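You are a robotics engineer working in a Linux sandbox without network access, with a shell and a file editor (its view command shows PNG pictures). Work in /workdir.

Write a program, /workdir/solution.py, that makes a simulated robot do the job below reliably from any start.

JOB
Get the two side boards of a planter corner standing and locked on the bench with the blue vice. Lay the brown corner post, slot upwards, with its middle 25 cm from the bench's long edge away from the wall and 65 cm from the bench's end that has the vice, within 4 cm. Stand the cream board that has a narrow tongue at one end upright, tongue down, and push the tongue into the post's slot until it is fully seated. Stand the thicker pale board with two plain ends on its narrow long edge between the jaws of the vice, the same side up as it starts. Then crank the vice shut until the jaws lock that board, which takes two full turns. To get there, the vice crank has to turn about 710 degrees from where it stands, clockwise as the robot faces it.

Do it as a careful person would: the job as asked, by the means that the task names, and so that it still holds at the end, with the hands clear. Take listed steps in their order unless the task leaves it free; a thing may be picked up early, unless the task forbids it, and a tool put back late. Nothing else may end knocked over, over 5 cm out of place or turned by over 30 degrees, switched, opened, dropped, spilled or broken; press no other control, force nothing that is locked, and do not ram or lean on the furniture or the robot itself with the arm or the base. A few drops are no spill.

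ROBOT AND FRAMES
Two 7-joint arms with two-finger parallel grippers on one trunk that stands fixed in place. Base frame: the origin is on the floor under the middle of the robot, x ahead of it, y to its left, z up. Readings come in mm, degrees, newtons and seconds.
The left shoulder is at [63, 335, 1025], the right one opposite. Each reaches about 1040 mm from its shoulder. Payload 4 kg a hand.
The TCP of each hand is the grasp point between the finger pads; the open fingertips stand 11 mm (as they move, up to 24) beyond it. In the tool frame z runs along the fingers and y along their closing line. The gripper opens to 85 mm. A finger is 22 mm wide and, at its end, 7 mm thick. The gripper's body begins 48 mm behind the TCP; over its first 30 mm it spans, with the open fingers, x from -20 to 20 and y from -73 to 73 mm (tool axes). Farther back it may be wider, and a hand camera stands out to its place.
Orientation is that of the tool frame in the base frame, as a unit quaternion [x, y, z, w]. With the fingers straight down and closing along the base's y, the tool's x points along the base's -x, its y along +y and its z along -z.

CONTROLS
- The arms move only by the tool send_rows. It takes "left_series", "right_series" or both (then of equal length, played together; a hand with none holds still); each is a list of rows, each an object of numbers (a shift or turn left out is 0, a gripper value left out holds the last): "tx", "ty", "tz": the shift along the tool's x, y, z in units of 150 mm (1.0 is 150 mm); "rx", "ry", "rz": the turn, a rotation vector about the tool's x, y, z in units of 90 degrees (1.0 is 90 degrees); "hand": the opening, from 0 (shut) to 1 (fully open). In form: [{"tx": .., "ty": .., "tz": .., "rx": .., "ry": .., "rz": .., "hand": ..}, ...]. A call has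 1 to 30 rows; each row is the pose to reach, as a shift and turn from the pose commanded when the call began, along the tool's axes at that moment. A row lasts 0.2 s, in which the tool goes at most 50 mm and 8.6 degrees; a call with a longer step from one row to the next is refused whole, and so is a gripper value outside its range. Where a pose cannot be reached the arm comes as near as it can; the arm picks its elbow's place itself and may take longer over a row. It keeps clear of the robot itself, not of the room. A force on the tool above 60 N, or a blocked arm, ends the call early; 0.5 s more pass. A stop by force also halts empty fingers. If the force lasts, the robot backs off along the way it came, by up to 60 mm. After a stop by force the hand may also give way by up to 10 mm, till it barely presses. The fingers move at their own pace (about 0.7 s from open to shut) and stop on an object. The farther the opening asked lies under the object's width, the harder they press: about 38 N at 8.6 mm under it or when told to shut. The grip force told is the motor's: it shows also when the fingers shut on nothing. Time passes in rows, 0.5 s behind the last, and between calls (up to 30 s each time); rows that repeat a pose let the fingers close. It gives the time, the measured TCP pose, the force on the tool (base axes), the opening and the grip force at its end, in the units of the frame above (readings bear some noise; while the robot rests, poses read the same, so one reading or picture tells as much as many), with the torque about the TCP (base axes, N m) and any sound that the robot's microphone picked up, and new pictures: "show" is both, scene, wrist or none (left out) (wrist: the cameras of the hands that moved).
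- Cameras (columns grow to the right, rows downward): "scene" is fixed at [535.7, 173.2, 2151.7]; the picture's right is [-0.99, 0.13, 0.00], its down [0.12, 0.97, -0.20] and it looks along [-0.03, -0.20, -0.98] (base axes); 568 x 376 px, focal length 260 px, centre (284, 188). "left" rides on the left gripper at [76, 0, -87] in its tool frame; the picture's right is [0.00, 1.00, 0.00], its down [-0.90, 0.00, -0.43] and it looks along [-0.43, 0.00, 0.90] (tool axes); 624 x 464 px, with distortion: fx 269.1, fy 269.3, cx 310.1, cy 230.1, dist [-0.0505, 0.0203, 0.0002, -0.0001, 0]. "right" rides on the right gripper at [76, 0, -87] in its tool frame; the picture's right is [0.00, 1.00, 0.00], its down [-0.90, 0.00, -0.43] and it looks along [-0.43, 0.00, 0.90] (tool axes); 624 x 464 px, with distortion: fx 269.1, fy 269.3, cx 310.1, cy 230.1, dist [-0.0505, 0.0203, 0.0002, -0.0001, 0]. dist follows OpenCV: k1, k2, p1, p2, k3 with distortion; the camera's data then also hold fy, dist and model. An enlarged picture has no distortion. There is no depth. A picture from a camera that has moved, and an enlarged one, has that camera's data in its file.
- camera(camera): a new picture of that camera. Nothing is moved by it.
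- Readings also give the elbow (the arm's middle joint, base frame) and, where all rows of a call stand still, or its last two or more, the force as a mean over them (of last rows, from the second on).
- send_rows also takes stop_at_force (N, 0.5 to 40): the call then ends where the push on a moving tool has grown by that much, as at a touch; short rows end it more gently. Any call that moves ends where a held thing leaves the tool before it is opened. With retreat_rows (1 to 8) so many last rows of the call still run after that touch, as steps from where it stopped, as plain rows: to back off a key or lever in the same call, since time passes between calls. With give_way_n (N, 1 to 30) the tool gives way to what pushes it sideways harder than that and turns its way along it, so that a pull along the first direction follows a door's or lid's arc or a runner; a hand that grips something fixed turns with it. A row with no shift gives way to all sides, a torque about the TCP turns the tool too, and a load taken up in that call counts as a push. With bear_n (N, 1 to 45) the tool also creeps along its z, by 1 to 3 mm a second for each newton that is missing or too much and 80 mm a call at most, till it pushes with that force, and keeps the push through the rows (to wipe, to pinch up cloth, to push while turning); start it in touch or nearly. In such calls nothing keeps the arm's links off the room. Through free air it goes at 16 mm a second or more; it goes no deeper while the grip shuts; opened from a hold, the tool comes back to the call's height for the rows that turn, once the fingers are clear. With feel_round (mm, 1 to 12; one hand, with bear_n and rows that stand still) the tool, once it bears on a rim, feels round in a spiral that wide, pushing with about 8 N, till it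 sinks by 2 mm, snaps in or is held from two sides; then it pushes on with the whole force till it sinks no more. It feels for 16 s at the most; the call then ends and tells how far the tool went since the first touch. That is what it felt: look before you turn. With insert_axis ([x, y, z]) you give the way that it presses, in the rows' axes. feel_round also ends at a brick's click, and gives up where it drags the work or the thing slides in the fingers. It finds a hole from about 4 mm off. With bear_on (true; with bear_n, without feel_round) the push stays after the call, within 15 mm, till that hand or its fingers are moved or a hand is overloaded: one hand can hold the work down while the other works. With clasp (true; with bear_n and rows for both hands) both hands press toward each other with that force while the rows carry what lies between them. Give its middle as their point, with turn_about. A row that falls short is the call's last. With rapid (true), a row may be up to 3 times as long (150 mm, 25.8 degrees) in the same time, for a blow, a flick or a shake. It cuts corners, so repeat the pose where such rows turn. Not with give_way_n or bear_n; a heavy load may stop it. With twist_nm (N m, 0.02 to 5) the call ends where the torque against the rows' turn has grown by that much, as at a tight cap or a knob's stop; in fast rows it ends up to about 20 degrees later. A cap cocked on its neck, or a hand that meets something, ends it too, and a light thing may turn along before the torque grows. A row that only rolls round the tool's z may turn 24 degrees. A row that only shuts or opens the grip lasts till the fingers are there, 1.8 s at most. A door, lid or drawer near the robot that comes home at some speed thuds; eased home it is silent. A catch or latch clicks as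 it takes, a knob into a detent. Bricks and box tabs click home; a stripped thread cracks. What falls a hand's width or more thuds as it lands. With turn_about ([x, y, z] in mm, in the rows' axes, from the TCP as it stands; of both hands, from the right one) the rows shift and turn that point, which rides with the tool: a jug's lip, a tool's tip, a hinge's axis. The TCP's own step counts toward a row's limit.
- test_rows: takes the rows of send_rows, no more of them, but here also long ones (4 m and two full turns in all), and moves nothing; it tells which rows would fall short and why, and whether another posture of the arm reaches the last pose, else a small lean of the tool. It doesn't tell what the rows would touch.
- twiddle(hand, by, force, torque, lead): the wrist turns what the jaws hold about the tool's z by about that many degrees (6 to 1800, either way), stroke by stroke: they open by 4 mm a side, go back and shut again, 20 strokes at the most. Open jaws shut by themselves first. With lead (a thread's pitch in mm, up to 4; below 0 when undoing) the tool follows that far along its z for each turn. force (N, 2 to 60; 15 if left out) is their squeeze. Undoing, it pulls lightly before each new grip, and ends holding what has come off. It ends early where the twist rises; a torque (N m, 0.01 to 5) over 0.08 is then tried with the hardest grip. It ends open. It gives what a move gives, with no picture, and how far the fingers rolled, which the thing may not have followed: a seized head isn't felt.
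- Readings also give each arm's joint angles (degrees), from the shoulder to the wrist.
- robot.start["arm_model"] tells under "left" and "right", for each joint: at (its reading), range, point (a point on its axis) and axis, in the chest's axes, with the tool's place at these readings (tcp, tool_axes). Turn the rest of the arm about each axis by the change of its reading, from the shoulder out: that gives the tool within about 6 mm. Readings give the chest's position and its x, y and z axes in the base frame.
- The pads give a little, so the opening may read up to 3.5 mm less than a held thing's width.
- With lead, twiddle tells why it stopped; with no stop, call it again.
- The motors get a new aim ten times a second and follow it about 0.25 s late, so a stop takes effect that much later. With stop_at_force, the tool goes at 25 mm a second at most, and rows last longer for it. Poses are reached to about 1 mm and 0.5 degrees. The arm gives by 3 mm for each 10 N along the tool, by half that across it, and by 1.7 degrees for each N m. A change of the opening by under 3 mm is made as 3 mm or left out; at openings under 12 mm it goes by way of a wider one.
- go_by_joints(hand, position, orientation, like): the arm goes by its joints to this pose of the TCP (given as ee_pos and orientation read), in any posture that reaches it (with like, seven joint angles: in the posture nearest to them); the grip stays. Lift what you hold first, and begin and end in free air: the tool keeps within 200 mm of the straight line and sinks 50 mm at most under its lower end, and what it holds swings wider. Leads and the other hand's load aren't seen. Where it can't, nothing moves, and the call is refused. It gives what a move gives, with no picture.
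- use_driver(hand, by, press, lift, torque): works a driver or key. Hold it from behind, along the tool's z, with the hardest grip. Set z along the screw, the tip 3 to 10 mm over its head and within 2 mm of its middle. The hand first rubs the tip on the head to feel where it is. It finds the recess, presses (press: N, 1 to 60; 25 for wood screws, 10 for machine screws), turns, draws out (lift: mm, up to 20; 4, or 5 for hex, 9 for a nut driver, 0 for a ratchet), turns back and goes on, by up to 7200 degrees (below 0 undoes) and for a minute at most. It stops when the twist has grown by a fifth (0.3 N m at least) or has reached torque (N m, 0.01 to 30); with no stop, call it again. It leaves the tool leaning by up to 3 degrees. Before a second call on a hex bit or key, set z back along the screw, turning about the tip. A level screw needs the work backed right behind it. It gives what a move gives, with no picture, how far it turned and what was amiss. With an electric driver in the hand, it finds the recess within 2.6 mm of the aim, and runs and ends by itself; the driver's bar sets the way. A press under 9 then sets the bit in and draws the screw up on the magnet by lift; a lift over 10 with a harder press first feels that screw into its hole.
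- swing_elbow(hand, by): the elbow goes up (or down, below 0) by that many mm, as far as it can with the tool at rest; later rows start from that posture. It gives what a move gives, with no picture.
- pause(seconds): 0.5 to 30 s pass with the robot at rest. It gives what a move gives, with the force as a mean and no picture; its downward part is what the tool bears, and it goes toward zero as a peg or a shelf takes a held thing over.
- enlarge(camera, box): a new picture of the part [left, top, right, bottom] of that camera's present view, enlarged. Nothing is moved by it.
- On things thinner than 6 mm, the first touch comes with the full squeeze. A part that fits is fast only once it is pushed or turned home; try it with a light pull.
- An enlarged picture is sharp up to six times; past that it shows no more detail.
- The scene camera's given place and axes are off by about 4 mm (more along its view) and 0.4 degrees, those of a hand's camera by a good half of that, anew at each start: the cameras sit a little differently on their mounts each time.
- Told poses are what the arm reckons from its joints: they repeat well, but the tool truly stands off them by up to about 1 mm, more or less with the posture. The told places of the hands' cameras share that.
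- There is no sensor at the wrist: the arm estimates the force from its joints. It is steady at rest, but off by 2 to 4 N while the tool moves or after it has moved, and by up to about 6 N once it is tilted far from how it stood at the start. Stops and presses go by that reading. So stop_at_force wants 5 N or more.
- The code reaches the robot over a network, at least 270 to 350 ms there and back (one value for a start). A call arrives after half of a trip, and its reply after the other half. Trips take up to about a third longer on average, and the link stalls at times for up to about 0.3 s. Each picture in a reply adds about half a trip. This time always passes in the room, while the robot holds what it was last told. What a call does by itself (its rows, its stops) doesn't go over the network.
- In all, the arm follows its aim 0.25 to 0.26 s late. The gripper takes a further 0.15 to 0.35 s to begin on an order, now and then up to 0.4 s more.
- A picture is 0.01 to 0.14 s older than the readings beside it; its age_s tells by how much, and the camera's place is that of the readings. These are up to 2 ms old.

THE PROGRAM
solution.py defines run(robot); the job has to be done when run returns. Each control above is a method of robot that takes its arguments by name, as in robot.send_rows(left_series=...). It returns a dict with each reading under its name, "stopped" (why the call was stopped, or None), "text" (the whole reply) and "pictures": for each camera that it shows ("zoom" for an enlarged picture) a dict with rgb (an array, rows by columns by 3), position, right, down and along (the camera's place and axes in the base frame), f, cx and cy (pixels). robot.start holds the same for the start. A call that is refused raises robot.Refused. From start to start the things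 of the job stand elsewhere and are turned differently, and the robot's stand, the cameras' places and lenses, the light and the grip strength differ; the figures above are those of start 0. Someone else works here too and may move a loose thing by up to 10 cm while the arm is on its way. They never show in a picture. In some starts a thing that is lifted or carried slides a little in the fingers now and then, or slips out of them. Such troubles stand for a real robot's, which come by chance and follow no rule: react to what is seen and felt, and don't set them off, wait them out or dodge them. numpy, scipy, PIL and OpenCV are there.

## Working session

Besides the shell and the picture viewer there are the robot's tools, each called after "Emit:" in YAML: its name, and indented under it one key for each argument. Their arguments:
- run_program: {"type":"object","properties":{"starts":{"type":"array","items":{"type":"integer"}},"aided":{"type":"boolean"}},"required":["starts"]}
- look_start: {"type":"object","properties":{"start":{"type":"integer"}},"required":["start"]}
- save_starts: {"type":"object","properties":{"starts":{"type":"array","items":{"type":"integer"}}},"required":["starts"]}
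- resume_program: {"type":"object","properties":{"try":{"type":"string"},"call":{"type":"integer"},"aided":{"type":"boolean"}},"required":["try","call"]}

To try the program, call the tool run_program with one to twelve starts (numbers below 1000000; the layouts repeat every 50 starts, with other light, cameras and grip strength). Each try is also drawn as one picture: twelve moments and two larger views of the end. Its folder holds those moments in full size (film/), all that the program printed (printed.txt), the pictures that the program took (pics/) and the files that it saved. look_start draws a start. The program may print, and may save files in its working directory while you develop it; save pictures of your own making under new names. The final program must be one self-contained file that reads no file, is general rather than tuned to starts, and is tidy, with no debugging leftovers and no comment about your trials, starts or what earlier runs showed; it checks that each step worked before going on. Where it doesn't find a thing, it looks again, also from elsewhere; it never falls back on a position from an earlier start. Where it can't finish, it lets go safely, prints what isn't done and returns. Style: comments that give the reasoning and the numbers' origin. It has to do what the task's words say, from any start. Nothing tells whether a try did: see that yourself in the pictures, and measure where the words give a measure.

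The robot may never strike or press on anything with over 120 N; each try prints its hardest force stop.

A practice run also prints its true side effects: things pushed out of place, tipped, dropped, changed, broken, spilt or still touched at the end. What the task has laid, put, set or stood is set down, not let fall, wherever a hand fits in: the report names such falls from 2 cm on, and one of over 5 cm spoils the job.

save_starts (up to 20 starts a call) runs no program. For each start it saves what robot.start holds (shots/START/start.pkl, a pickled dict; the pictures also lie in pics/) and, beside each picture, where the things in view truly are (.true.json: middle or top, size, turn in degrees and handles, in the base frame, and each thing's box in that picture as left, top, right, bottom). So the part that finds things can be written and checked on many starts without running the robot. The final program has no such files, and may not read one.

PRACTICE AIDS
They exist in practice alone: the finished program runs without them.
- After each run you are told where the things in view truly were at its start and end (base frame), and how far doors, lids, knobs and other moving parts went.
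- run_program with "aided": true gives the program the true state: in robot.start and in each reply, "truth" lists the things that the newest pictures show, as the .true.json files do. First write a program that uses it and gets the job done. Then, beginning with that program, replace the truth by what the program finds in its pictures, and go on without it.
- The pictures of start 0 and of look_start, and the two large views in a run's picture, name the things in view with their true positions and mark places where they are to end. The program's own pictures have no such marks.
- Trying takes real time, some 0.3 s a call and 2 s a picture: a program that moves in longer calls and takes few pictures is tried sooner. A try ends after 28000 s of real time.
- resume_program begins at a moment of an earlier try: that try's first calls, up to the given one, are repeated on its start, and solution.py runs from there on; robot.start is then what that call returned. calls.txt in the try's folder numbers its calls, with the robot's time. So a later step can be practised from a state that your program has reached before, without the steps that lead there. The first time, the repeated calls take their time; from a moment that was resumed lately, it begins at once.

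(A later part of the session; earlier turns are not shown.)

```bash
cd /workdir; ls; wc -l src/*.py; cat src/p0_head.py src/p1_geom.py src/p2_things.py
```

```text
dev
pics
runs
shots
solution.py
src
start0
view
   15 src/p0_head.py
  147 src/p1_geom.py
   84 src/p2_things.py
  293 src/p3_vision.py
   85 src/p4_world.py
  253 src/p5_arm.py
  405 src/p6_plan.py
  149 src/p7_survey.py
  268 src/p8_job.py
 1699 total
"""Set up the planter corner: lay the post, seat the tongued board, clamp the plain board.

All poses are 4x4 matrices in the robot's base frame; lengths are mm and angles degrees.
"""
import functools
import heapq
import itertools
from collections import namedtuple
from dataclasses import dataclass, replace

import cv2
import numpy as np
from scipy import fft, ndimage
from scipy.spatial.transform import Rotation


# ---------------------------------------------------------------------------- geometry

BEVEL = 2.0     # of the boards' edges


def shift(x=0.0, y=0.0, z=0.0):
    pose = np.eye(4)
    pose[:3, 3] = x, y, z
    return pose


def turn(x=0.0, y=0.0, z=0.0):
    """The turn by the rotation vector (x, y, z)."""
    pose = np.eye(4)
    pose[:3, :3] = cv2.Rodrigues(np.radians([float(x), float(y), float(z)]))[0]
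    return pose


def invert(pose):
    inverse = np.eye(4)
    inverse[:3, :3] = pose[:3, :3].T
    inverse[:3, 3] = -pose[:3, :3].T @ pose[:3, 3]
    return inverse


def apply(pose, points):
    return np.asarray(points, float) @ pose[:3, :3].T + pose[:3, 3]


def place_of(pose):
    return pose[:3, 3]


def turn_of(pose):
    return Rotation.from_matrix(pose[:3, :3]).as_rotvec(degrees=True)


def heading(vector):
    return np.degrees(np.arctan2(vector[1], vector[0]))


def wrap(angle, period=360.0):
    return (angle + period / 2) % period - period / 2


def apart(a, b):
    """Distance and angle between two poses."""
    cosine = (np.sum(a[:3, :3] * b[:3, :3]) - 1) / 2
    return np.linalg.norm(a[:3, 3] - b[:3, 3]), np.degrees(np.arccos(np.clip(cosine, -1, 1)))


def line(a, b, step=30.0, angle=7.0):
    """Evenly spaced poses after a, up to b, at most step and angle apart.

    The turn is split into one about the vertical and the rest, so a level y axis (the line
    along which the fingers close) stays level all the way.
    """
    yaw = wrap(heading(b[:, 1]) - heading(a[:, 1]))
    rest = turn_of(invert(turn(z=yaw) @ a) @ b)
    turned = np.linalg.norm(a[:3, :3] @ rest + (0, 0, yaw))
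    count = max(1, int(np.ceil(max(apart(a, b)[0] / step, turned / angle))))
    poses = []
    for share in np.arange(1, count + 1) / count:
        poses.append(turn(z=yaw * share) @ a @ turn(*rest * share))
        poses[-1][:3, 3] = place_of(a) + share * (place_of(b) - place_of(a))
    return poses


def through(poses, step=30.0, angle=7.0):
    return [pose for a, b in zip(poses, poses[1:]) for pose in line(a, b, step, angle)]


def box_edges(box):
    """The twelve edges of a box (x0, x1, y0, y1, z0, z1)."""
    corners = list(itertools.product(box[0:2], box[2:4], box[4:6]))
    return [(corners[i], corners[i | bit]) for i in range(8) for bit in (1, 2, 4) if not i & bit]


def bevel_edges(box, bevel):
    """Both rims of the bevel on each edge of a box, and the normals of the facets that meet there."""
    middle = np.reshape(box, (3, 2)).mean(1)
    for edge in np.array(box_edges(box), float):
        first, second = [normal for normal in np.diag(np.sign(edge.mean(0) - middle)) if normal.any()]
        yield (*edge - bevel * second, first, first + second)
        yield (*edge - bevel * first, second, first + second)


class Shape:
    """A rigid thing: boxes that fill it, and marks along the edges by which a camera knows it."""

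    def __init__(self, boxes, edges=None, spacing=6.0):
        boxes = np.array(boxes, float)
        self.low, self.high = boxes[:, 0::2], boxes[:, 1::2]
        self.size = self.high.max(0) - self.low.min(0)
        marks = []
        for a, b, *facets in edges or [edge for box in boxes for edge in box_edges(box)]:
            length = np.linalg.norm(np.subtract(b, a))
            direction = np.subtract(b, a) / length
            # Corners are rounded and blurred, so the marks keep 3 mm away from them.
            marks += [(a + step * direction, direction, *(facets or np.zeros((2, 3))))
                      for step in np.linspace(3, length - 3, int(np.ceil(length / spacing)) + 1)]
        self.marks, self.mark_directions, *self.facets = np.transpose(marks, (1, 0, 2))

    def mark_weights(self, pose, eye):
        """How clearly each mark should show from the eye: 0 where the thing itself hides it."""
        rays = apply(invert(pose), eye) - self.marks
        first, second = ((normals * rays).sum(1) > 0 for normals in self.facets)
        # A bevel's rim is plain to see on the outline, and faint between two facets in view.
        bevelled = self.facets[0].any()
        weights = np.where(first & second, 0.3, first | second) if bevelled else 1.0
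        return weights * ~self.hides(pose, eye, apply(pose, self.marks), -BEVEL if bevelled else -0.4)

    def skin(self):
        """Points all over the surface, less than half the thinnest board apart."""
        skin = []
        for low, high in zip(self.low, self.high):
            points = np.array(list(itertools.product(
                *(np.linspace(a, b, int((b - a) // 14) + 2) for a, b in zip(low, high)))))
            skin.append(points[((points == low) | (points == high)).any(1)])
        return np.vstack(skin)

    def distance(self, pose, points):
        """Each point's distance from the thing; below zero inside it."""
        local = apply(invert(pose), points).T
        distance = np.full(len(points), np.inf)
        for low, high in zip(self.low, self.high):
            beyond = np.maximum(low[:, None] - local, local - high[:, None])
            outside = np.sqrt((np.maximum(beyond, 0) ** 2).sum(0))
            distance = np.minimum(distance, outside + np.minimum(beyond.max(0), 0))
        return distance

    def hides(self, pose, eye, points, grow):
        """Whether the thing, grown all round, lies between the eye and each point."""
        back = invert(pose)
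        start = apply(back, eye)
        rays = (apply(back, points) - start)[:, None] + 1e-9
        a, b = (self.low - grow - start) / rays, (self.high + grow - start) / rays
        enter, leave = np.minimum(a, b).max(2), np.maximum(a, b).min(2)
        return ((enter < leave) & (enter > 0) & (enter < 1)).any(1)


def rectangle(x0, x1, y0, y1, z):
    corners = [(x0, y0, z), (x1, y0, z), (x1, y1, z), (x0, y1, z)]
    return list(zip(corners, corners[1:] + corners[:1]))


# ---------------------------------------------------------------------------- the things
# Sizes were measured in close pictures from several sides. Where things stand is found anew
# in every run.

BENCH_Z = 850.0
BENCH_DEPTH = 750.0
BENCH_LENGTH = 2000.0
# The bench, about the corner of its top by the vice: x toward the wall, y along the front edge.
BENCH = Shape([(0, BENCH_DEPTH, 0, BENCH_LENGTH, -BENCH_Z, 0)],
              [((0, 0, 0), (0, 1300, 0)), ((0, 0, 0), (BENCH_DEPTH, 0, 0))])

# The parts, each about the middle of its bounding box, x along its length and z up as it
# first lies. The slot is in the post's top; the tongue is at the cream board's +x end.
POST_BOX = (-150, 150, -40, 40, -32.5, 32.5)
SLOT_RIM = rectangle(-20, 20, -10, 10, 32.5)
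POST = Shape([POST_BOX], box_edges(POST_BOX) + 2 * SLOT_RIM)
SLOT = Shape([POST_BOX], [((-90, y, 32.5), (90, y, 32.5)) for y in (-40, 40)] + 4 * SLOT_RIM, spacing=3.0)
SHOULDER = 61.0
TONGUE_TIP = 99.0
BOARD_BOX = (-99, SHOULDER, -28, 28, -15, 15)
TONGUE_BOX = (SHOULDER, TONGUE_TIP, -20, 20, -10, 10)
TONGUED = Shape([BOARD_BOX, TONGUE_BOX], [*bevel_edges(BOARD_BOX, BEVEL), *bevel_edges(TONGUE_BOX, BEVEL)], 4.0)
PLAIN_BOX = (-130, 130, -22.5, 22.5, -35, 35)
PLAIN = Shape([PLAIN_BOX], [*bevel_edges(PLAIN_BOX, BEVEL)])
# How their tops differ from the bench in light, red and yellow (see View).
COLOURS = {POST: (0.02, 0.075, 0.055), TONGUED: (0.28, -0.055, -0.09), PLAIN: (0.24, -0.045, -0.065)}
NAMES = {POST: "post", TONGUED: "tongued board", PLAIN: "plain board"}

# The open vice, about the point of the bench top under the middle of its gap, x along the
# screw and away from the crank.
VICE_BED = 50.0
VICE_TOP = 107.0
VICE_BASE = (-130, 102, -78, 78, 0, VICE_BED)
FIXED_LINER = (32.5, 42.5, -84, 84, VICE_BED, VICE_TOP)
MOVING_LINER = (-42.5, -32.5, -84, 84, VICE_BED, VICE_TOP)
JAWS = [(42.5, 103, -79, 79, VICE_BED, VICE_TOP - 3), (-66, -42.5, -79, 79, VICE_BED, VICE_TOP - 3)]
SCREW = [(-130, -106, -27, 27, VICE_BED, 100), (-169, -66, -14, 14, 61, 89)]
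VICE = Shape([VICE_BASE, FIXED_LINER, MOVING_LINER, *JAWS, *SCREW],
             [edge for box in (VICE_BASE, FIXED_LINER, MOVING_LINER, *JAWS) for edge in box_edges(box)])

# The crank, in the vice's frame: its axis' height, its radius, and all that its arm sweeps.
CRANK_Z = 75.0
CRANK_RADIUS = 85.0
CRANK_SWEEP = Shape([(-181, -131, -100, 100, CRANK_Z - 100, CRANK_Z + 100)])
HANDLE_WIDTH = 24.0


def handle_pose(vice, angle):
    """The middle of the handle, with the crank turned that far clockwise from the top."""
    return vice @ shift(-221, 0, CRANK_Z) @ turn(x=angle) @ shift(z=CRANK_RADIUS) @ turn(x=-angle)


def fingertip(opening):
    """How far the fingertips stand beyond the TCP.

    They ride on 57 mm links: 11 mm when open and 24 mm at most, as the gripper's data say.
    """
    return np.sqrt(57.0 ** 2 - (opening / 2 - 5.8) ** 2) - 32.6


@functools.lru_cache(maxsize=None)
def fingers(opening):
    """Both fingers in the tool frame: plate, its thicker back, and the links that carry it."""
    half, tip = opening / 2, fingertip(opening)
    finger = [(-11, 11, half, half + 7, tip - 38, tip),
              (-8, 8, half + 7, half + 13, tip - 38, tip - 7),
              (-18, 18, half, half + 32, -48, tip - 38)]
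    return Shape(finger + [(x0, x1, -y1, -y0, z0, z1) for x0, x1, y0, y1, z0, z1 in finger])


# The rest of the hand, from the gripper's data and a picture taken by the other hand.
OPEN = 85
CAMERA_PLACE = (76, 0, -87)
PALM_BOXES = [(-20, 20, -74, 74, -92, -48), (-38, 38, -38, 38, -165, -92), (-56, -38, -18, 18, -120, -82)]
PALM = Shape(PALM_BOXES)
HAND = Shape(PALM_BOXES + [(38, 102, -25, 25, -125, -82)])      # with its camera

# What a hand camera sees of the open fingers: the dark pad's rim and the grey plate behind it.
FINGER_EDGES = [((11, 44.5, -25), (11, 44.5, 11)), ((11, 49.5, -25), (11, 49.5, 11)),
                ((-11, 42.5, -25), (-11, 42.5, 11)), ((-11, 42.5, 11), (11, 42.5, 11)),
                ((11, 41, 9), (11, 51, 9)), ((11, 43, -25), (11, 51, -25))]
FINGERTIPS = Shape([(-11, 11, 42.5, 49.5, -25, 11), (-11, 11, -49.5, -42.5, -25, 11)],
                   [*FINGER_EDGES, *np.multiply(FINGER_EDGES, (1, -1, 1))], spacing=1.5)
```

```bash
cd /workdir; cat src/p3_vision.py
```

```text
# ---------------------------------------------------------------------------- vision

def contrast_along_rows(colours):
    """Change of colour per pixel. Woods differ less in hue than in light, so hue counts double."""
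    return np.linalg.norm((colours[:, 2:] - colours[:, :-2]) * (0.5, 1.0, 1.0), axis=2)


def camera_pose(picture):
    pose = shift(*picture["position"])
    axes = np.array([picture["right"], picture["down"], picture["along"]], float).T
    pose[:3, :3] = Rotation.from_matrix(axes).as_matrix()
    return pose


class View:
    """One picture with its camera.

    Colours are kept as logarithms, so that exposure and colour cast only add constants:
    light (brightness), red (red over green) and yellow (green over blue).
    """

    def __init__(self, picture, correction=np.eye(4), blinds=()):
        self.pose = camera_pose(picture) @ correction
        self.eye = place_of(self.pose)
        self.focal = np.array([picture["f"], picture.get("fy", picture["f"])])
        self.centre = np.array([picture["cx"], picture["cy"]]) - 0.5
        self.distortion = picture.get("dist", np.zeros(5))
        self.blinds = list(blinds)
        rgb = np.log(cv2.GaussianBlur(np.float32(picture["rgb"]), (0, 0), 0.7) + 8)
        self.colour = np.dstack([rgb.mean(2), rgb[..., 0] - rgb[..., 1], rgb[..., 1] - rgb[..., 2]])
        self.extent = np.array(self.colour.shape[1::-1])
        self.grain = np.median(contrast_along_rows(self.colour))

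    def move(self, by):
        self.pose = shift(*by) @ self.pose
        self.eye = place_of(self.pose)

    def project(self, points):
        local = apply(invert(self.pose), points)
        x, y = np.moveaxis(local[..., :2] / np.maximum(local[..., 2:], 1e-3), -1, 0)
        k1, k2, p1, p2, k3 = self.distortion
        r2 = np.minimum(x * x + y * y, 9.0)
        gain = 1 + r2 * (k1 + r2 * (k2 + r2 * k3))
        bent = np.stack([x * gain + 2 * p1 * x * y + p2 * (r2 + 2 * x * x),
                         y * gain + 2 * p2 * x * y + p1 * (r2 + 2 * y * y)], -1)
        return np.clip(self.centre + self.focal * bent, -1e4, 1e4)

    def sees(self, points, others=()):
        """Whether each point is in the picture, and not behind the hand or the other things."""
        pixels = self.project(points)
        seen = ((pixels > 2) & (pixels < self.extent - 3)).all(1)
        for shape, pose in [*self.blinds, *others]:
            seen[seen] = ~shape.hides(pose, self.eye, points[seen], 2.0)
        return seen

    def sample(self, pixels):
        pixels = np.float32(pixels)
        return cv2.remap(self.colour, pixels[..., 0], pixels[..., 1], cv2.INTER_LINEAR,
                         borderMode=cv2.BORDER_REPLICATE)

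    def from_above(self, grid, height, others=()):
        """The colours on a level plane over the grid's cells, and which cells are seen."""
        points = grid.points + (0, 0, height)
        seen = self.sees(points.reshape(-1, 3), others).reshape(points.shape[:2])
        return self.sample(self.project(points)), seen


class Grid:
    """Square cells on a level plane: rows along the frame's x, columns along its y."""

    def __init__(self, frame, x0, x1, y0, y1, cell):
        self.frame = frame @ shift(x0, y0)
        self.cell = cell
        self.x, self.y = np.meshgrid(np.arange(x0, x1, cell), np.arange(y0, y1, cell), indexing="ij")
        self.points = apply(frame, np.dstack([self.x, self.y, 0 * self.x]))

    def indices(self, points):
        return apply(invert(self.frame), points)[:, :2].T / self.cell


def best_matches(grid, image, seen, pattern, radius, yaws, count):
    """Slide and turn a pattern over an image; return the best (score, pose), well apart.

    pattern(x, y) gives a list of (mask, weight); the score is the weighted sum of the image's
    means over the masks. Each mask has to be at least one third in sight.
    """
    half = int(radius // grid.cell)
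    x, y = np.mgrid[half:-half - 1:-1, half:-half - 1:-1] * grid.cell
    rows, columns = seen.shape
    padded = [fft.next_fast_len(size + half) for size in seen.shape]
    # One convolution gives both sums: the image's in its real part, the sight's in the other.
    spectrum = fft.fft2(np.complex64((image + 1j) * seen), padded)
    best, best_yaw = np.full(seen.shape, -9.0), np.zeros(seen.shape)
    for yaw in yaws:
        c, s = np.cos(np.radians(yaw)), np.sin(np.radians(yaw))
        score = np.zeros(seen.shape)
        for mask, weight in pattern(c * x + s * y, c * y - s * x):
            sums = fft.ifft2(spectrum * fft.fft2(np.float32(mask / mask.sum()), padded))
            sums = sums[half:half + rows, half:half + columns]
            score += np.where(sums.imag > 1 / 3, weight * sums.real / np.maximum(sums.imag, 0.1), -9.0)
        best_yaw[score > best] = yaw
        best = np.maximum(best, score)
    matches = []
    for _ in range(count):
        cell = np.unravel_index(best.argmax(), best.shape)
        matches.append((best[cell], grid.frame @ shift(*np.multiply(cell, grid.cell))
                        @ turn(z=best_yaw[cell])))
        best[np.hypot(grid.x - grid.x[cell], grid.y - grid.y[cell]) < 60] = -9.0
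    return matches


def within(x, y, box, grow=0.0):
    return (x > box[0] - grow) & (x < box[1] + grow) & (y > box[2] - grow) & (y < box[3] + grow)


@dataclass
class Fit:
    pose: np.ndarray
    support: float      # share of the marks in sight that lie on an edge of the picture
    ends: float         # the same for the crosswise edges, which alone tell the place lengthwise
    in_sight: float     # share of the marks facing the camera that the picture shows


def edge_profiles(view, pixels, normals, reach):
    """Contrast per pixel across each mark, from -reach to +reach, averaged along the edge."""
    tangents = normals[:, ::-1] * (1, -1)
    across = pixels[:, None] + np.arange(-reach - 1, reach + 2)[:, None] * normals[:, None]
    colours = np.mean([view.sample(across + k * tangents[:, None]) for k in (-3, -1.5, 0, 1.5, 3)], 0)
    return contrast_along_rows(colours)


def trial_offsets(slopes, size):
    """Some 8000 offsets up to size that move the marks in even steps; and that step, in pixels.

    slopes holds how each freedom moves each mark. Freedoms often do nearly the same, as
    depth and tilt do, so the grid follows their principal directions.
    """
    directions = np.linalg.svd(slopes, full_matrices=False)[2]
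    extents = size * np.abs(directions).sum(1)
    sweeps = extents * np.percentile(np.abs(slopes @ directions.T), 97, axis=0)
    step = 0.7
    while np.prod(2 * np.ceil(sweeps / step) + 1) > 8000:
        step *= 1.1
    halves = np.ceil(sweeps / step).astype(int)
    axes = [np.arange(-half, half + 1) * extent / max(half, 1) for half, extent in zip(halves, extents)]
    trials = np.reshape(np.meshgrid(*axes), (len(axes), -1)).T @ directions
    return trials[np.abs(trials).max(1) <= 1.1 * size], step


def fit_edges(view, shape, pose, spans, others=(), pivot=None):
    """Move a shape until its edges lie on the picture's.

    spans tells how far it may be off along and about the axes of pivot (by default level axes
    through its middle); 0 holds that freedom fixed. Three ever finer searches over the first
    three freedoms find the right edges, and least squares then gets below a pixel.
    """
    spans = np.array(spans, float)
    free = np.flatnonzero(spans)
    pivot = shift(*place_of(pose)) if pivot is None else pivot
    offset = np.zeros(len(free))

    def moved(values):
        six = np.zeros(6)
        six[free] = values * spans[free]
        return pivot @ shift(*six[:3]) @ turn(*six[3:]) @ invert(pivot) @ pose

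    for size in (1.0, 0.45, 0.2, 0, 0, 0):
        now = moved(offset)
        clarity = shape.mark_weights(now, view.eye)
        seen = (clarity > 0) & view.sees(apply(now, shape.marks), others)
        if seen.sum() < 12:
            return Fit(pose, 0.0, 0.0, 0.0)
        marks, directions, counts = shape.marks[seen], shape.mark_directions[seen], clarity[seen]
        pixels = view.project(apply(now, marks))
        tangents = view.project(apply(now, marks + directions)) - pixels
        normals = tangents[:, ::-1] * (1, -1) / (np.linalg.norm(tangents, axis=1)[:, None] + 1e-9)
        slopes = np.array([((view.project(apply(moved(offset + 0.01 * unit), marks)) - pixels)
                            * normals).sum(1) / 0.01 for unit in np.eye(len(free))]).T
        reach = int(np.clip(size * np.abs(slopes[:, :3]).sum(1).max(), 0, 110)) + 6
        contrast = edge_profiles(view, pixels, normals, reach)
        # An edge is a crest of the contrast that stands well above the picture's grain. It counts
        # less beside a higher crest, as a bevel's inner rim does beside the outline.
        crests = (contrast ** 2 / (contrast ** 2 + (2.5 * view.grain) ** 2)
                  * (contrast >= ndimage.maximum_filter1d(contrast, 3, axis=1)))
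        rank = np.sqrt(contrast / (ndimage.maximum_filter1d(contrast, 15, axis=1) + 1e-9))
        rows = np.arange(len(pixels))
        if size:
            trials, step = trial_offsets(slopes[:, :3], size)
            kernel = np.maximum(0, 1 - np.abs(np.arange(-12, 13)) / (step + 1.3))
            votes = ndimage.grey_dilation(crests * rank, structure=kernel[None] - 1, mode="constant").clip(0)
            columns = np.rint(trials @ slopes[:, :3].T).astype(int) + reach
            scores = votes[rows, columns.clip(0, 2 * reach)] @ counts / counts.sum()
            # Where the edges leave a choice, the given pose is the likelier one.
            offset[:3] += trials[np.argmax(scores - 0.02 * np.linalg.norm(offset[:3] + trials, axis=1))]
            continue
        nearness = np.exp(-0.5 * (np.arange(-reach, reach + 1) / 1.5) ** 2)
        peak = (crests * nearness)[:, 1:-1].argmax(1) + 1
        before, at, after = (contrast[rows, peak + k] for k in (-1, 0, 1))
        errors = peak - reach + np.clip((after - before) / (2 * (2 * at - before - after) + 1e-9), -.5, .5)
        weights = counts * crests[rows, peak] / (1 + errors ** 2) ** 2
        # Neighbouring marks share their errors, hence the firm pull back to the given pose.
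        normal = slopes.T @ (weights[:, None] * slopes) + 4 * np.eye(len(free))
        offset += np.linalg.solve(normal, slopes.T @ (weights * errors) - 4 * offset)
    hits, crosswise = crests[rows, peak] * (np.abs(errors) < 1.5), counts * (np.abs(directions[:, 0]) < 0.5)
    return Fit(moved(offset), hits @ counts / counts.sum(), hits @ crosswise / (crosswise.sum() + 1),
               counts.sum() / clarity.sum())


def level(spread, angle):
    """The spans of a thing that lies on the bench."""
    return spread, spread, 0, 0, 0, angle


def best_of(found):
    """The most credible of some (match score, fit), or None if none is credible.

    On the right thing, score and support both lie near 0.85. A fit that is partly out of
    sight has had fewer chances to fail, so it counts less.
    """
    def credit(pair):
        score, fit = pair
        return (min(score, 1) + fit.support) / 2 * min(1, 0.6 + fit.in_sight / 2)

    best = max(found, key=credit, default=None)
    return best[1] if best and credit(best) > 0.5 and best[1].support > 0.55 and best[1].ends > 0.4 else None


def find_vice(view, grid, others=()):
    """Search the grid for the blue body with its two wooden stripes."""
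    colour, seen = view.from_above(grid, VICE_TOP - 10, others)

    def pattern(x, y):
        liners = within(x, y, FIXED_LINER, 2) | within(x, y, MOVING_LINER, 2)
        body = within(x, y, VICE_BASE) & ~within(np.abs(x), y, FIXED_LINER, 8)
        around = within(x, y, VICE_BASE, 30) & ~within(x, y, VICE_BASE, 6)
        return [(liners & (np.abs(y) < 50), 0.3), (around, 0.7), (body, -1.0)]

    # The body is 0.46 bluer than the bench. A side face in view draws the match sideways, by
    # up to half the vice's height.
    warmth = (colour[..., 1] + colour[..., 2]) / 0.46
    return best_of([(score, fit_edges(view, VICE, pose, (15, 55, 0, 0, 0, 5), others, pivot=pose))
                    for score, pose in best_matches(grid, warmth, seen, pattern, 220,
                                                    range(-90, 91, 5), 3) if score > 0.4])


def find_crank(views, vice):
    """The crank's angle from the top: where a warm stripe shows the wooden handle in all views."""
    angles = np.arange(-180, 180, 2.0)
    total = np.zeros(len(angles))
    for view in views:
        for k, angle in enumerate(angles):
            axis = apply(handle_pose(vice, angle), np.outer(np.linspace(-30, 30, 12), (1, 0, 0)))
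            across = np.cross(vice[:3, 0], axis[0] - view.eye)
            offsets = np.outer((-22, -17, -7, 0, 7, 17, 22), across / np.linalg.norm(across))
            points = axis + offsets[:, None]
            if view.sees(points[3]).all():
                warmth = view.sample(view.project(points))[..., 1:].sum(2).mean(1)
                total[k] += warmth[2:5].mean() - max(warmth[:2].mean(), warmth[5:].mean())
    # The handle is about 0.2 warmer than the floor or the robot behind it.
    return angles[total.argmax()] if total.max() > 0.1 else None


def bench_colour(view, bench, others=()):
    """The bare wood fills most of any view of the bench top, so it is the median there."""
    colour, seen = view.from_above(Grid(bench, 20, BENCH_DEPTH - 100, 20, 1400, 10.0), 0, others)
    return np.median(colour[seen], 0) if seen.any() else np.zeros(3)


def find_part(view, part, bench, grid, others):
    """Search the grid for a part that lies as it should."""
    length, width, height = part.size
    colour, seen = view.from_above(grid, height, others)
    # Shade changes the light but hardly the hue, so the light counts a quarter. Overexposure
    # changes how far a colour lies from the bench's, but little in which direction.
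    wanted = np.multiply(COLOURS[part], (0.25, 1, 1))
    found = (colour - bench_colour(view, bench, others)) * (0.25, 1, 1)
    along = found @ wanted / np.linalg.norm(wanted)
    cosine = along / (np.linalg.norm(found, axis=2) + 1e-6)
    likeness = np.clip(along / np.linalg.norm(wanted) / 0.8, 0, 1) * np.clip((cosine - 0.6) * 4, 0, 1)

    def pattern(x, y):
        x, y = np.abs(x) - length / 2, np.abs(y) - width / 2
        return [((x < 0) & (y < 0), 1.0), ((x < 0) & (y > 6) & (y < 30), -0.5),
                ((x > 6) & (x < 30) & (y < 0), -0.5)]

    fits = []
    for score, pose in best_matches(grid, likeness, seen, pattern, length / 2 + 40, range(0, 180, 6), 3):
        for end in (0, 180) if part is TONGUED else (0,):
            guess = pose @ shift(z=height / 2) @ turn(z=end)
            if score > 0.3:
                fits.append((score, fit_edges(view, part, guess, (30, 25, 0, 0, 0, 7), others, guess)))
    return best_of(fits)
```

```bash
cd /workdir; cat src/p4_world.py src/p5_arm.py
```

```text
# ---------------------------------------------------------------------------- the world

class Clutter:
    """Whatever else stands on the bench: the space that no view has shown to be empty."""

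    CELL = 10.0
    LEVELS = np.arange(0, 270, 10.0)

    def __init__(self, bench):
        self.grid = Grid(bench, -100, BENCH_DEPTH + 150, -100, 1600, self.CELL)
        self.on_top = within(self.grid.x, self.grid.y, (0, BENCH_DEPTH, 0, BENCH_LENGTH), -15)
        self.bench = bench
        self.empty = np.zeros((*self.grid.x.shape, len(self.LEVELS)), bool)
        self.sheet = np.zeros_like(self.on_top)
        self.solid = self.field = None

    def carve(self, view, known):
        """Mark as empty what lies between the camera and bare wood, or a known thing."""
        colour, seen = view.from_above(self.grid, 0)
        off = colour - bench_colour(view, self.bench, known)
        points = self.grid.points.reshape(-1, 3)
        # The yellow sheet lies flat. Nothing else of its colour holds a 150 mm square.
        yellow = seen & (off[..., 2] > 0.25)
        sheet = ndimage.binary_propagation(ndimage.binary_opening(yellow, np.ones((15, 15))), mask=yellow)
        self.sheet |= sheet
        explained = ndimage.binary_dilation(sheet, iterations=2) | ~self.on_top
        for shape, pose in known:
            explained |= shape.hides(pose, view.eye, points, 10).reshape(seen.shape)
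        # Grey things differ from the wood by 0.08 in hue and black ones by 1 in light. A shaded
        # side differs by half as much, which counts only next to a clear difference. Knots and
        # spots of paint are under 30 mm wide.
        clear = (np.hypot(off[..., 1], off[..., 2]) > 0.045) | (off[..., 0] < -0.6)
        clear = ndimage.binary_opening(clear & seen & ~explained, np.ones((3, 3)))
        faint = (off[..., 1] + off[..., 2] < -0.02) & ~explained
        covered = ndimage.binary_dilation(clear, iterations=10, mask=faint)
        bare = seen & self.on_top & ~ndimage.binary_closing(covered, iterations=3) & ~covered
        for k, height in enumerate(self.LEVELS):
            stretch = (view.eye[2] - BENCH_Z) / max(view.eye[2] - BENCH_Z - height, 1)
            cells = self.grid.indices(view.eye + (points - view.eye) * stretch)
            self.empty[..., k] |= ndimage.map_coordinates(bare, cells, order=0).reshape(bare.shape)
        # Things stand on the bench and overhang by a plug's length at most.
        feet = ndimage.binary_opening(~self.empty[..., 0] & self.on_top, np.ones((3, 3)))
        solid = ~self.empty & ndimage.binary_dilation(feet, iterations=4)[..., None]
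        solid[self.sheet, 0] = True
        solid[self.grid.x > BENCH_DEPTH] = True     # the wall
        self.solid = np.pad(solid, ((0, 0), (0, 0), (0, 12)))
        self.field = None

    def distance(self, points):
        if self.field is None:
            self.field = (ndimage.distance_transform_edt(~self.solid) - 1) * self.CELL
        cells = [*self.grid.indices(points), (points[:, 2] - BENCH_Z) / self.CELL]
        return ndimage.map_coordinates(self.field, cells, order=1, mode="nearest")


class World:
    """Where the things are, or would be after some step."""

    def __init__(self, clutter, poses):
        self.clutter = clutter
        self.poses = poses

    def __getitem__(self, shape):
        return self.poses[shape]

    def after(self, shape, pose):
        return World(self.clutter, {**self.poses, shape: pose})

    def around(self, *left_out):
        """The things on the bench that can hide another, as (shape, pose)."""
        return [(shape, pose) for shape, pose in self.poses.items()
                if shape in (VICE, *NAMES) and shape not in left_out]

    def distance(self, points, ignore=()):
        distance = self.clutter.distance(points)
        for shape, pose in self.poses.items():
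            if shape not in ignore:
                distance = np.minimum(distance, shape.distance(pose, points))
        return distance

    def gap(self, shape, poses, ignore=()):
        """The least room that a shape has at any of these poses."""
        return self.distance(np.vstack([apply(pose, shape.skin) for pose in poses]), ignore).min()


# ---------------------------------------------------------------------------- the arms

# Free travel happens with the TCP this high. It may sink by 50 mm there, and the tallest thing
# is the seated board, at 225 mm over the bench.
TRAVEL_Z = BENCH_Z + 370
HAND_LENGTH = 310.0     # from the wrist to the TCP
WRIST_REACH = 730.0     # from the shoulder to the wrist, stretched
LINK_RADIUS = 55.0


class Trouble(Exception):
    """A step failed in a way that a new look and a new plan may mend."""


def hand_pose(x, y, z, yaw, tilt):
    """Fingers down, then tilted toward yaw. The camera is on the side that yaw points to."""
    return shift(x, y, z) @ turn(z=yaw) @ turn(x=180) @ turn(y=tilt)


class Chain:
    """An arm's joints. Rows move them by the least change, which is foreseen here."""

    def __init__(self, start, side):
        model = start["arm_model"][side]
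        chest = shift(*start["chest position"])
        chest[:3, :3] = np.transpose(start["chest axes"])
        tool = shift(*model["tcp"])
        tool[:3, :3] = Rotation.from_matrix(np.transpose(model["tool_axes"])).as_matrix()
        self.tool = chest @ tool
        self.zero = np.array(model["at"], float)
        self.low, self.high = np.transpose(model["range"])
        self.points = apply(chest, model["point"])
        self.axes = np.array(model["axis"]) @ chest[:3, :3].T
        self.axes /= np.linalg.norm(self.axes, axis=1)[:, None]
        self.twists = np.zeros((7, 4, 4))
        self.twists[:, :3, :3] = np.cross(np.eye(3), self.axes[:, None])
        self.twists[:, :3, 3] = np.cross(self.points, self.axes)
        self.squares = self.twists @ self.twists
        self.shoulder = np.array([*self.points[0, :2], self.points[1, 2]])
        self.column = Shape([(-55, 55, -55, 55, -300, 400)])    # its base and upright upper arm
        self.solved = {}

    def forward(self, joints):
        """For rows of joint angles: the tool's pose, and each joint's point and axis."""
        angles = np.radians(joints - self.zero)[..., None, None]
        frames = np.eye(4) + np.sin(angles) * self.twists + (1 - np.cos(angles)) * self.squares
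        for k in range(1, 7):
            frames[:, k] = frames[:, k - 1] @ frames[:, k]
        turns = frames[..., :3, :3]
        points = (turns @ self.points[..., None])[..., 0] + frames[..., :3, 3]
        return frames[:, 6] @ self.tool, points, (turns @ self.axes[..., None])[..., 0]

    def settle(self, joints, pose, rounds):
        """Damped least squares toward a pose; the joints, and whether each row got there."""
        for _ in range(rounds):
            tool, points, axes = self.forward(joints)
            rest = pose[:3, :3] @ tool[:, :3, :3].transpose(0, 2, 1)
            error = np.hstack([(place_of(pose) - tool[:, :3, 3]) / HAND_LENGTH,
                               (rest - rest.transpose(0, 2, 1))[:, [2, 0, 1], [1, 2, 0]] / 2])
            levers = (tool[:, None, :3, 3] - points) / HAND_LENGTH
            slopes = np.concatenate([np.cross(axes, levers), axes], 2)
            normal = slopes.transpose(0, 2, 1) @ slopes + 1e-3 * np.eye(6)
            step = np.degrees(slopes @ np.linalg.solve(normal, error[..., None]))[..., 0]
            step /= np.maximum(1, np.abs(step).max(1, keepdims=True) / 25)
            joints = np.clip(joints + step, self.low, self.high)
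        return joints, (np.linalg.norm(error, axis=1) < 0.02) & (np.trace(rest, axis1=1, axis2=2) > 2)

    def postures(self, pose):
        """Elbow-up postures that reach a pose, with the elbow swung more or less to a side."""
        key = pose.round(2).tobytes()
        if key not in self.solved:
            toward = self.axes[0, 2] * heading(apply(pose, (0, 0, -HAND_LENGTH)) - self.shoulder)
            seeds = [(toward - swing, 25, swing, 75, 0, 60, roll)
                     for swing in (0, -35, 35, -70, 70) for roll in (-120, 0, 120)]
            joints, reached = self.settle(np.array(seeds, float), pose, 14)
            self.solved[key] = joints[reached]
        return self.solved[key]

    def trace(self, joints, poses):
        """Follow the poses from several postures; the tracks of those that get through."""
        tracks = np.empty((len(joints), 0, 7))
        for pose in poses:
            if not len(joints):
                break
            moved, reached = self.settle(joints, pose, 3)
            # At a limit, or where a joint has to race, the real arm leaves the foreseen way.
            reached &= (self.room(moved).min(1) > 3) & (np.abs(moved - joints).max(1) < 45)
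            joints = moved[reached]
            tracks = np.concatenate([tracks[reached], joints[:, None]], 1)
        return tracks

    def room(self, joints):
        return np.minimum(joints - self.low, self.high - joints)

    def spine(self, track):
        """Points along the links from the upper arm to the hand, for each posture of a track."""
        tool, points, _ = self.forward(track)
        ends = [points[:, 1], points[:, 3], points[:, 5], tool[:, :3, 3] - 200 * tool[:, :3, 2]]
        return np.vstack([a + share * (b - a) for a, b in zip(ends, ends[1:])
                          for share in (0.4, 0.6, 0.8, 1)])

    def stretch(self, pose):
        return np.linalg.norm(apply(pose, (0, 0, -HAND_LENGTH)) - self.shoulder)

    def reaches(self, pose):
        return 260 < self.stretch(pose) < WRIST_REACH - 6 and len(self.postures(pose)) > 0

    def in_reach(self, pose):
        """The pose, moved level as little as it takes for the elbow to be well inside its range."""
        wrist = apply(pose, (0, 0, -HAND_LENGTH)) - self.shoulder
        radius = np.hypot(*wrist[:2])
        limits = np.sqrt(np.maximum(np.square((290, WRIST_REACH - 15)) - wrist[2] ** 2, 0))
        return shift(*wrist[:2] * (np.clip(radius, *limits) / radius - 1)) @ pose

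    def raised(self, pose):
        """An easy pose at travel height over this one, with the hand rolled the same way."""
        offset = pose[:2, 3] - self.shoulder[:2]
        yaw, radius = heading(offset), np.clip(np.linalg.norm(offset), 400, 580)
        roll = heading(pose[:, 1]) + 90 - yaw
        return (shift(*self.shoulder[:2]) @ turn(z=yaw) @ hand_pose(radius, 0, TRAVEL_Z, 0, 25)
                @ turn(z=-roll))


class Arm(Chain):
    """One arm of the robot, with its latest readings and its camera."""

    def __init__(self, robot, side):
        super().__init__(robot.start, side)
        self.robot, self.side = robot, side
        self.read(robot.start)
        self.ordered = self.pose
        self.mount = invert(self.pose) @ camera_pose(robot.start["pictures"][side])
        self.errors = []

    def read(self, reply):
        def get(name):
            return reply[f"{self.side}_{name}"]

        self.pose = shift(*get("ee_pos"))
        self.pose[:3, :3] = Rotation.from_quat(get("orientation")).as_matrix()
        self.joints = np.array(get("joint angles"), float)
        self.force = np.array(get("ft_force"), float)
        self.opening = get("gripper_width")
        self.squeeze = get("gripper_force")
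        self.stopped = reply.get("stopped")
        return reply

    def series(self, poses, base):
        steps = [invert(base) @ pose for pose in poses]
        return {f"{self.side}_series": [
            dict(zip(("tx", "ty", "tz", "rx", "ry", "rz"), map(float, (*place_of(step) / 150, *turn_of(step) / 90))))
            for step in steps]}

    def send(self, poses, base, **options):
        """One call. The robot counts its rows from the pose last ordered, which base stands for."""
        self.read(self.robot.send_rows(**self.series(poses, base), **options))
        self.ordered = self.pose if self.stopped else self.ordered @ invert(base) @ poses[-1]

    def relax(self):
        """The arm is soft, about 1.2 N a mm: take the order back to where the hand really is."""
        if np.greater(apart(self.ordered, self.pose), (2, 1)).any():
            self.send(line(self.ordered, self.pose)[:30], self.ordered)
        self.ordered = self.pose

    def go(self, *waypoints, step=30.0, **options):
        """Move through the waypoints in straight lines; False if the hand did not get through."""
        poses = through([self.pose, *waypoints], step)
        while poses:
            batch, poses = poses[:30], poses[30:]
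            self.send(batch, self.pose, **options)
            if not self.stopped and np.greater(apart(self.pose, batch[-1]), (8, 3)).any():
                self.relax()
                self.stopped = "it fell short"
            if self.stopped:
                return False
        return True

    def move(self, *waypoints, step=30.0):
        """Move through what should be free air."""
        if not self.go(*waypoints, step=step):
            raise Trouble(f"the {self.side} hand was stopped ({self.stopped})")

    def feel(self, *waypoints, force=10, step=5.0):
        """Move slowly; True if the hand or its load touched something on the way.

        The force reading is off by up to 4 N in motion, so a touch is 10 N.
        """
        return not self.go(*waypoints, step=step, stop_at_force=force)

    def can_follow(self, waypoints):
        """The robot's own verdict, which knows its body better than the chain does."""
        poses = through([self.pose, *waypoints], 100.0, 25.0)[:30]
        reply = self.robot.test_rows(**self.series(poses, self.pose))
        return not reply.get(f"{self.side} hand would fall short")

    def set_fingers(self, opening):
        self.read(self.robot.send_rows(**{f"{self.side}_series": [{"hand": min(1.0, opening / OPEN)}]}))

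    def rise(self):
        if self.pose[2, 3] < TRAVEL_Z - 10 and not self.go(self.raised(self.pose)):
            raise Trouble(f"the {self.side} hand met something on its way up")

    def travel(self, pose, posture=None):
        """Go by the joints to a raised pose. A long swing is made in stages that keep high."""
        self.rise()
        posture = self.postures(pose)[0] if posture is None else posture
        if np.abs(posture - self.joints).max() < 3:
            return
        for stages in (1, 2, 4):
            try:
                for joints in np.linspace(self.joints, posture, stages + 1)[1:]:
                    aim = self.forward(joints[None])[0][0]
                    aim[2, 3] = max(aim[2, 3], TRAVEL_Z)
                    self.read(self.robot.go_by_joints(
                        hand=self.side, position=place_of(aim).tolist(), like=joints.tolist(),
                        orientation=Rotation.from_matrix(aim[:3, :3]).as_quat().tolist()))
                    self.ordered = self.pose
                break
            except self.robot.Refused:
                continue
        if apart(self.pose, pose)[0] > 10:
            raise Trouble(f"the {self.side} arm found no way to its next place")

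    def look(self):
        """A new picture, and the tool's pose at its moment.

        The camera sits some 2 mm and 0.3 degrees off its told place, and the post leaves only
        2.5 mm on either side, so every sight of the open fingertips is used to correct that.
        """
        picture = self.robot.camera(camera=self.side)["pictures"][self.side]
        told = camera_pose(picture)
        self.pose = told @ invert(self.mount)
        if self.opening > OPEN - 1:
            fit = fit_edges(View(picture), FINGERTIPS, self.pose, (7, 7, 7, 0, 0, 1.5), pivot=told)
            if fit.support > 0.7:
                error = invert(told) @ self.pose @ invert(fit.pose) @ told
                self.errors.append([*place_of(error), *turn_of(error)])
        error = np.median(self.errors or [np.zeros(6)], 0)
        hand = [(PALM, self.pose), (fingers(round(min(self.opening, OPEN))), self.pose)]
        return View(picture, shift(*error[:3]) @ turn(*error[3:]), hand)

    def viewpoint(self, target, aside=0.0, back=60.0):
        """A raised pose from which the camera looks at a point of the bench."""
        toward = target[:2] - self.shoulder[:2]
        yaw = heading(toward) + aside
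        radius = np.clip(np.linalg.norm(toward) - back, 320, 620)
        x, y = self.shoulder[:2] + radius * np.array([np.cos(np.radians(yaw)), np.sin(np.radians(yaw))])
        # The camera looks 25 degrees below the fingers, from about 110 mm over the TCP.
        beyond = np.linalg.norm(toward) - radius - 30
        tilt = 25 + np.degrees(np.arctan2(beyond, TRAVEL_Z + 110 - BENCH_Z))
        return hand_pose(x, y, TRAVEL_Z, yaw - aside, tilt)
```

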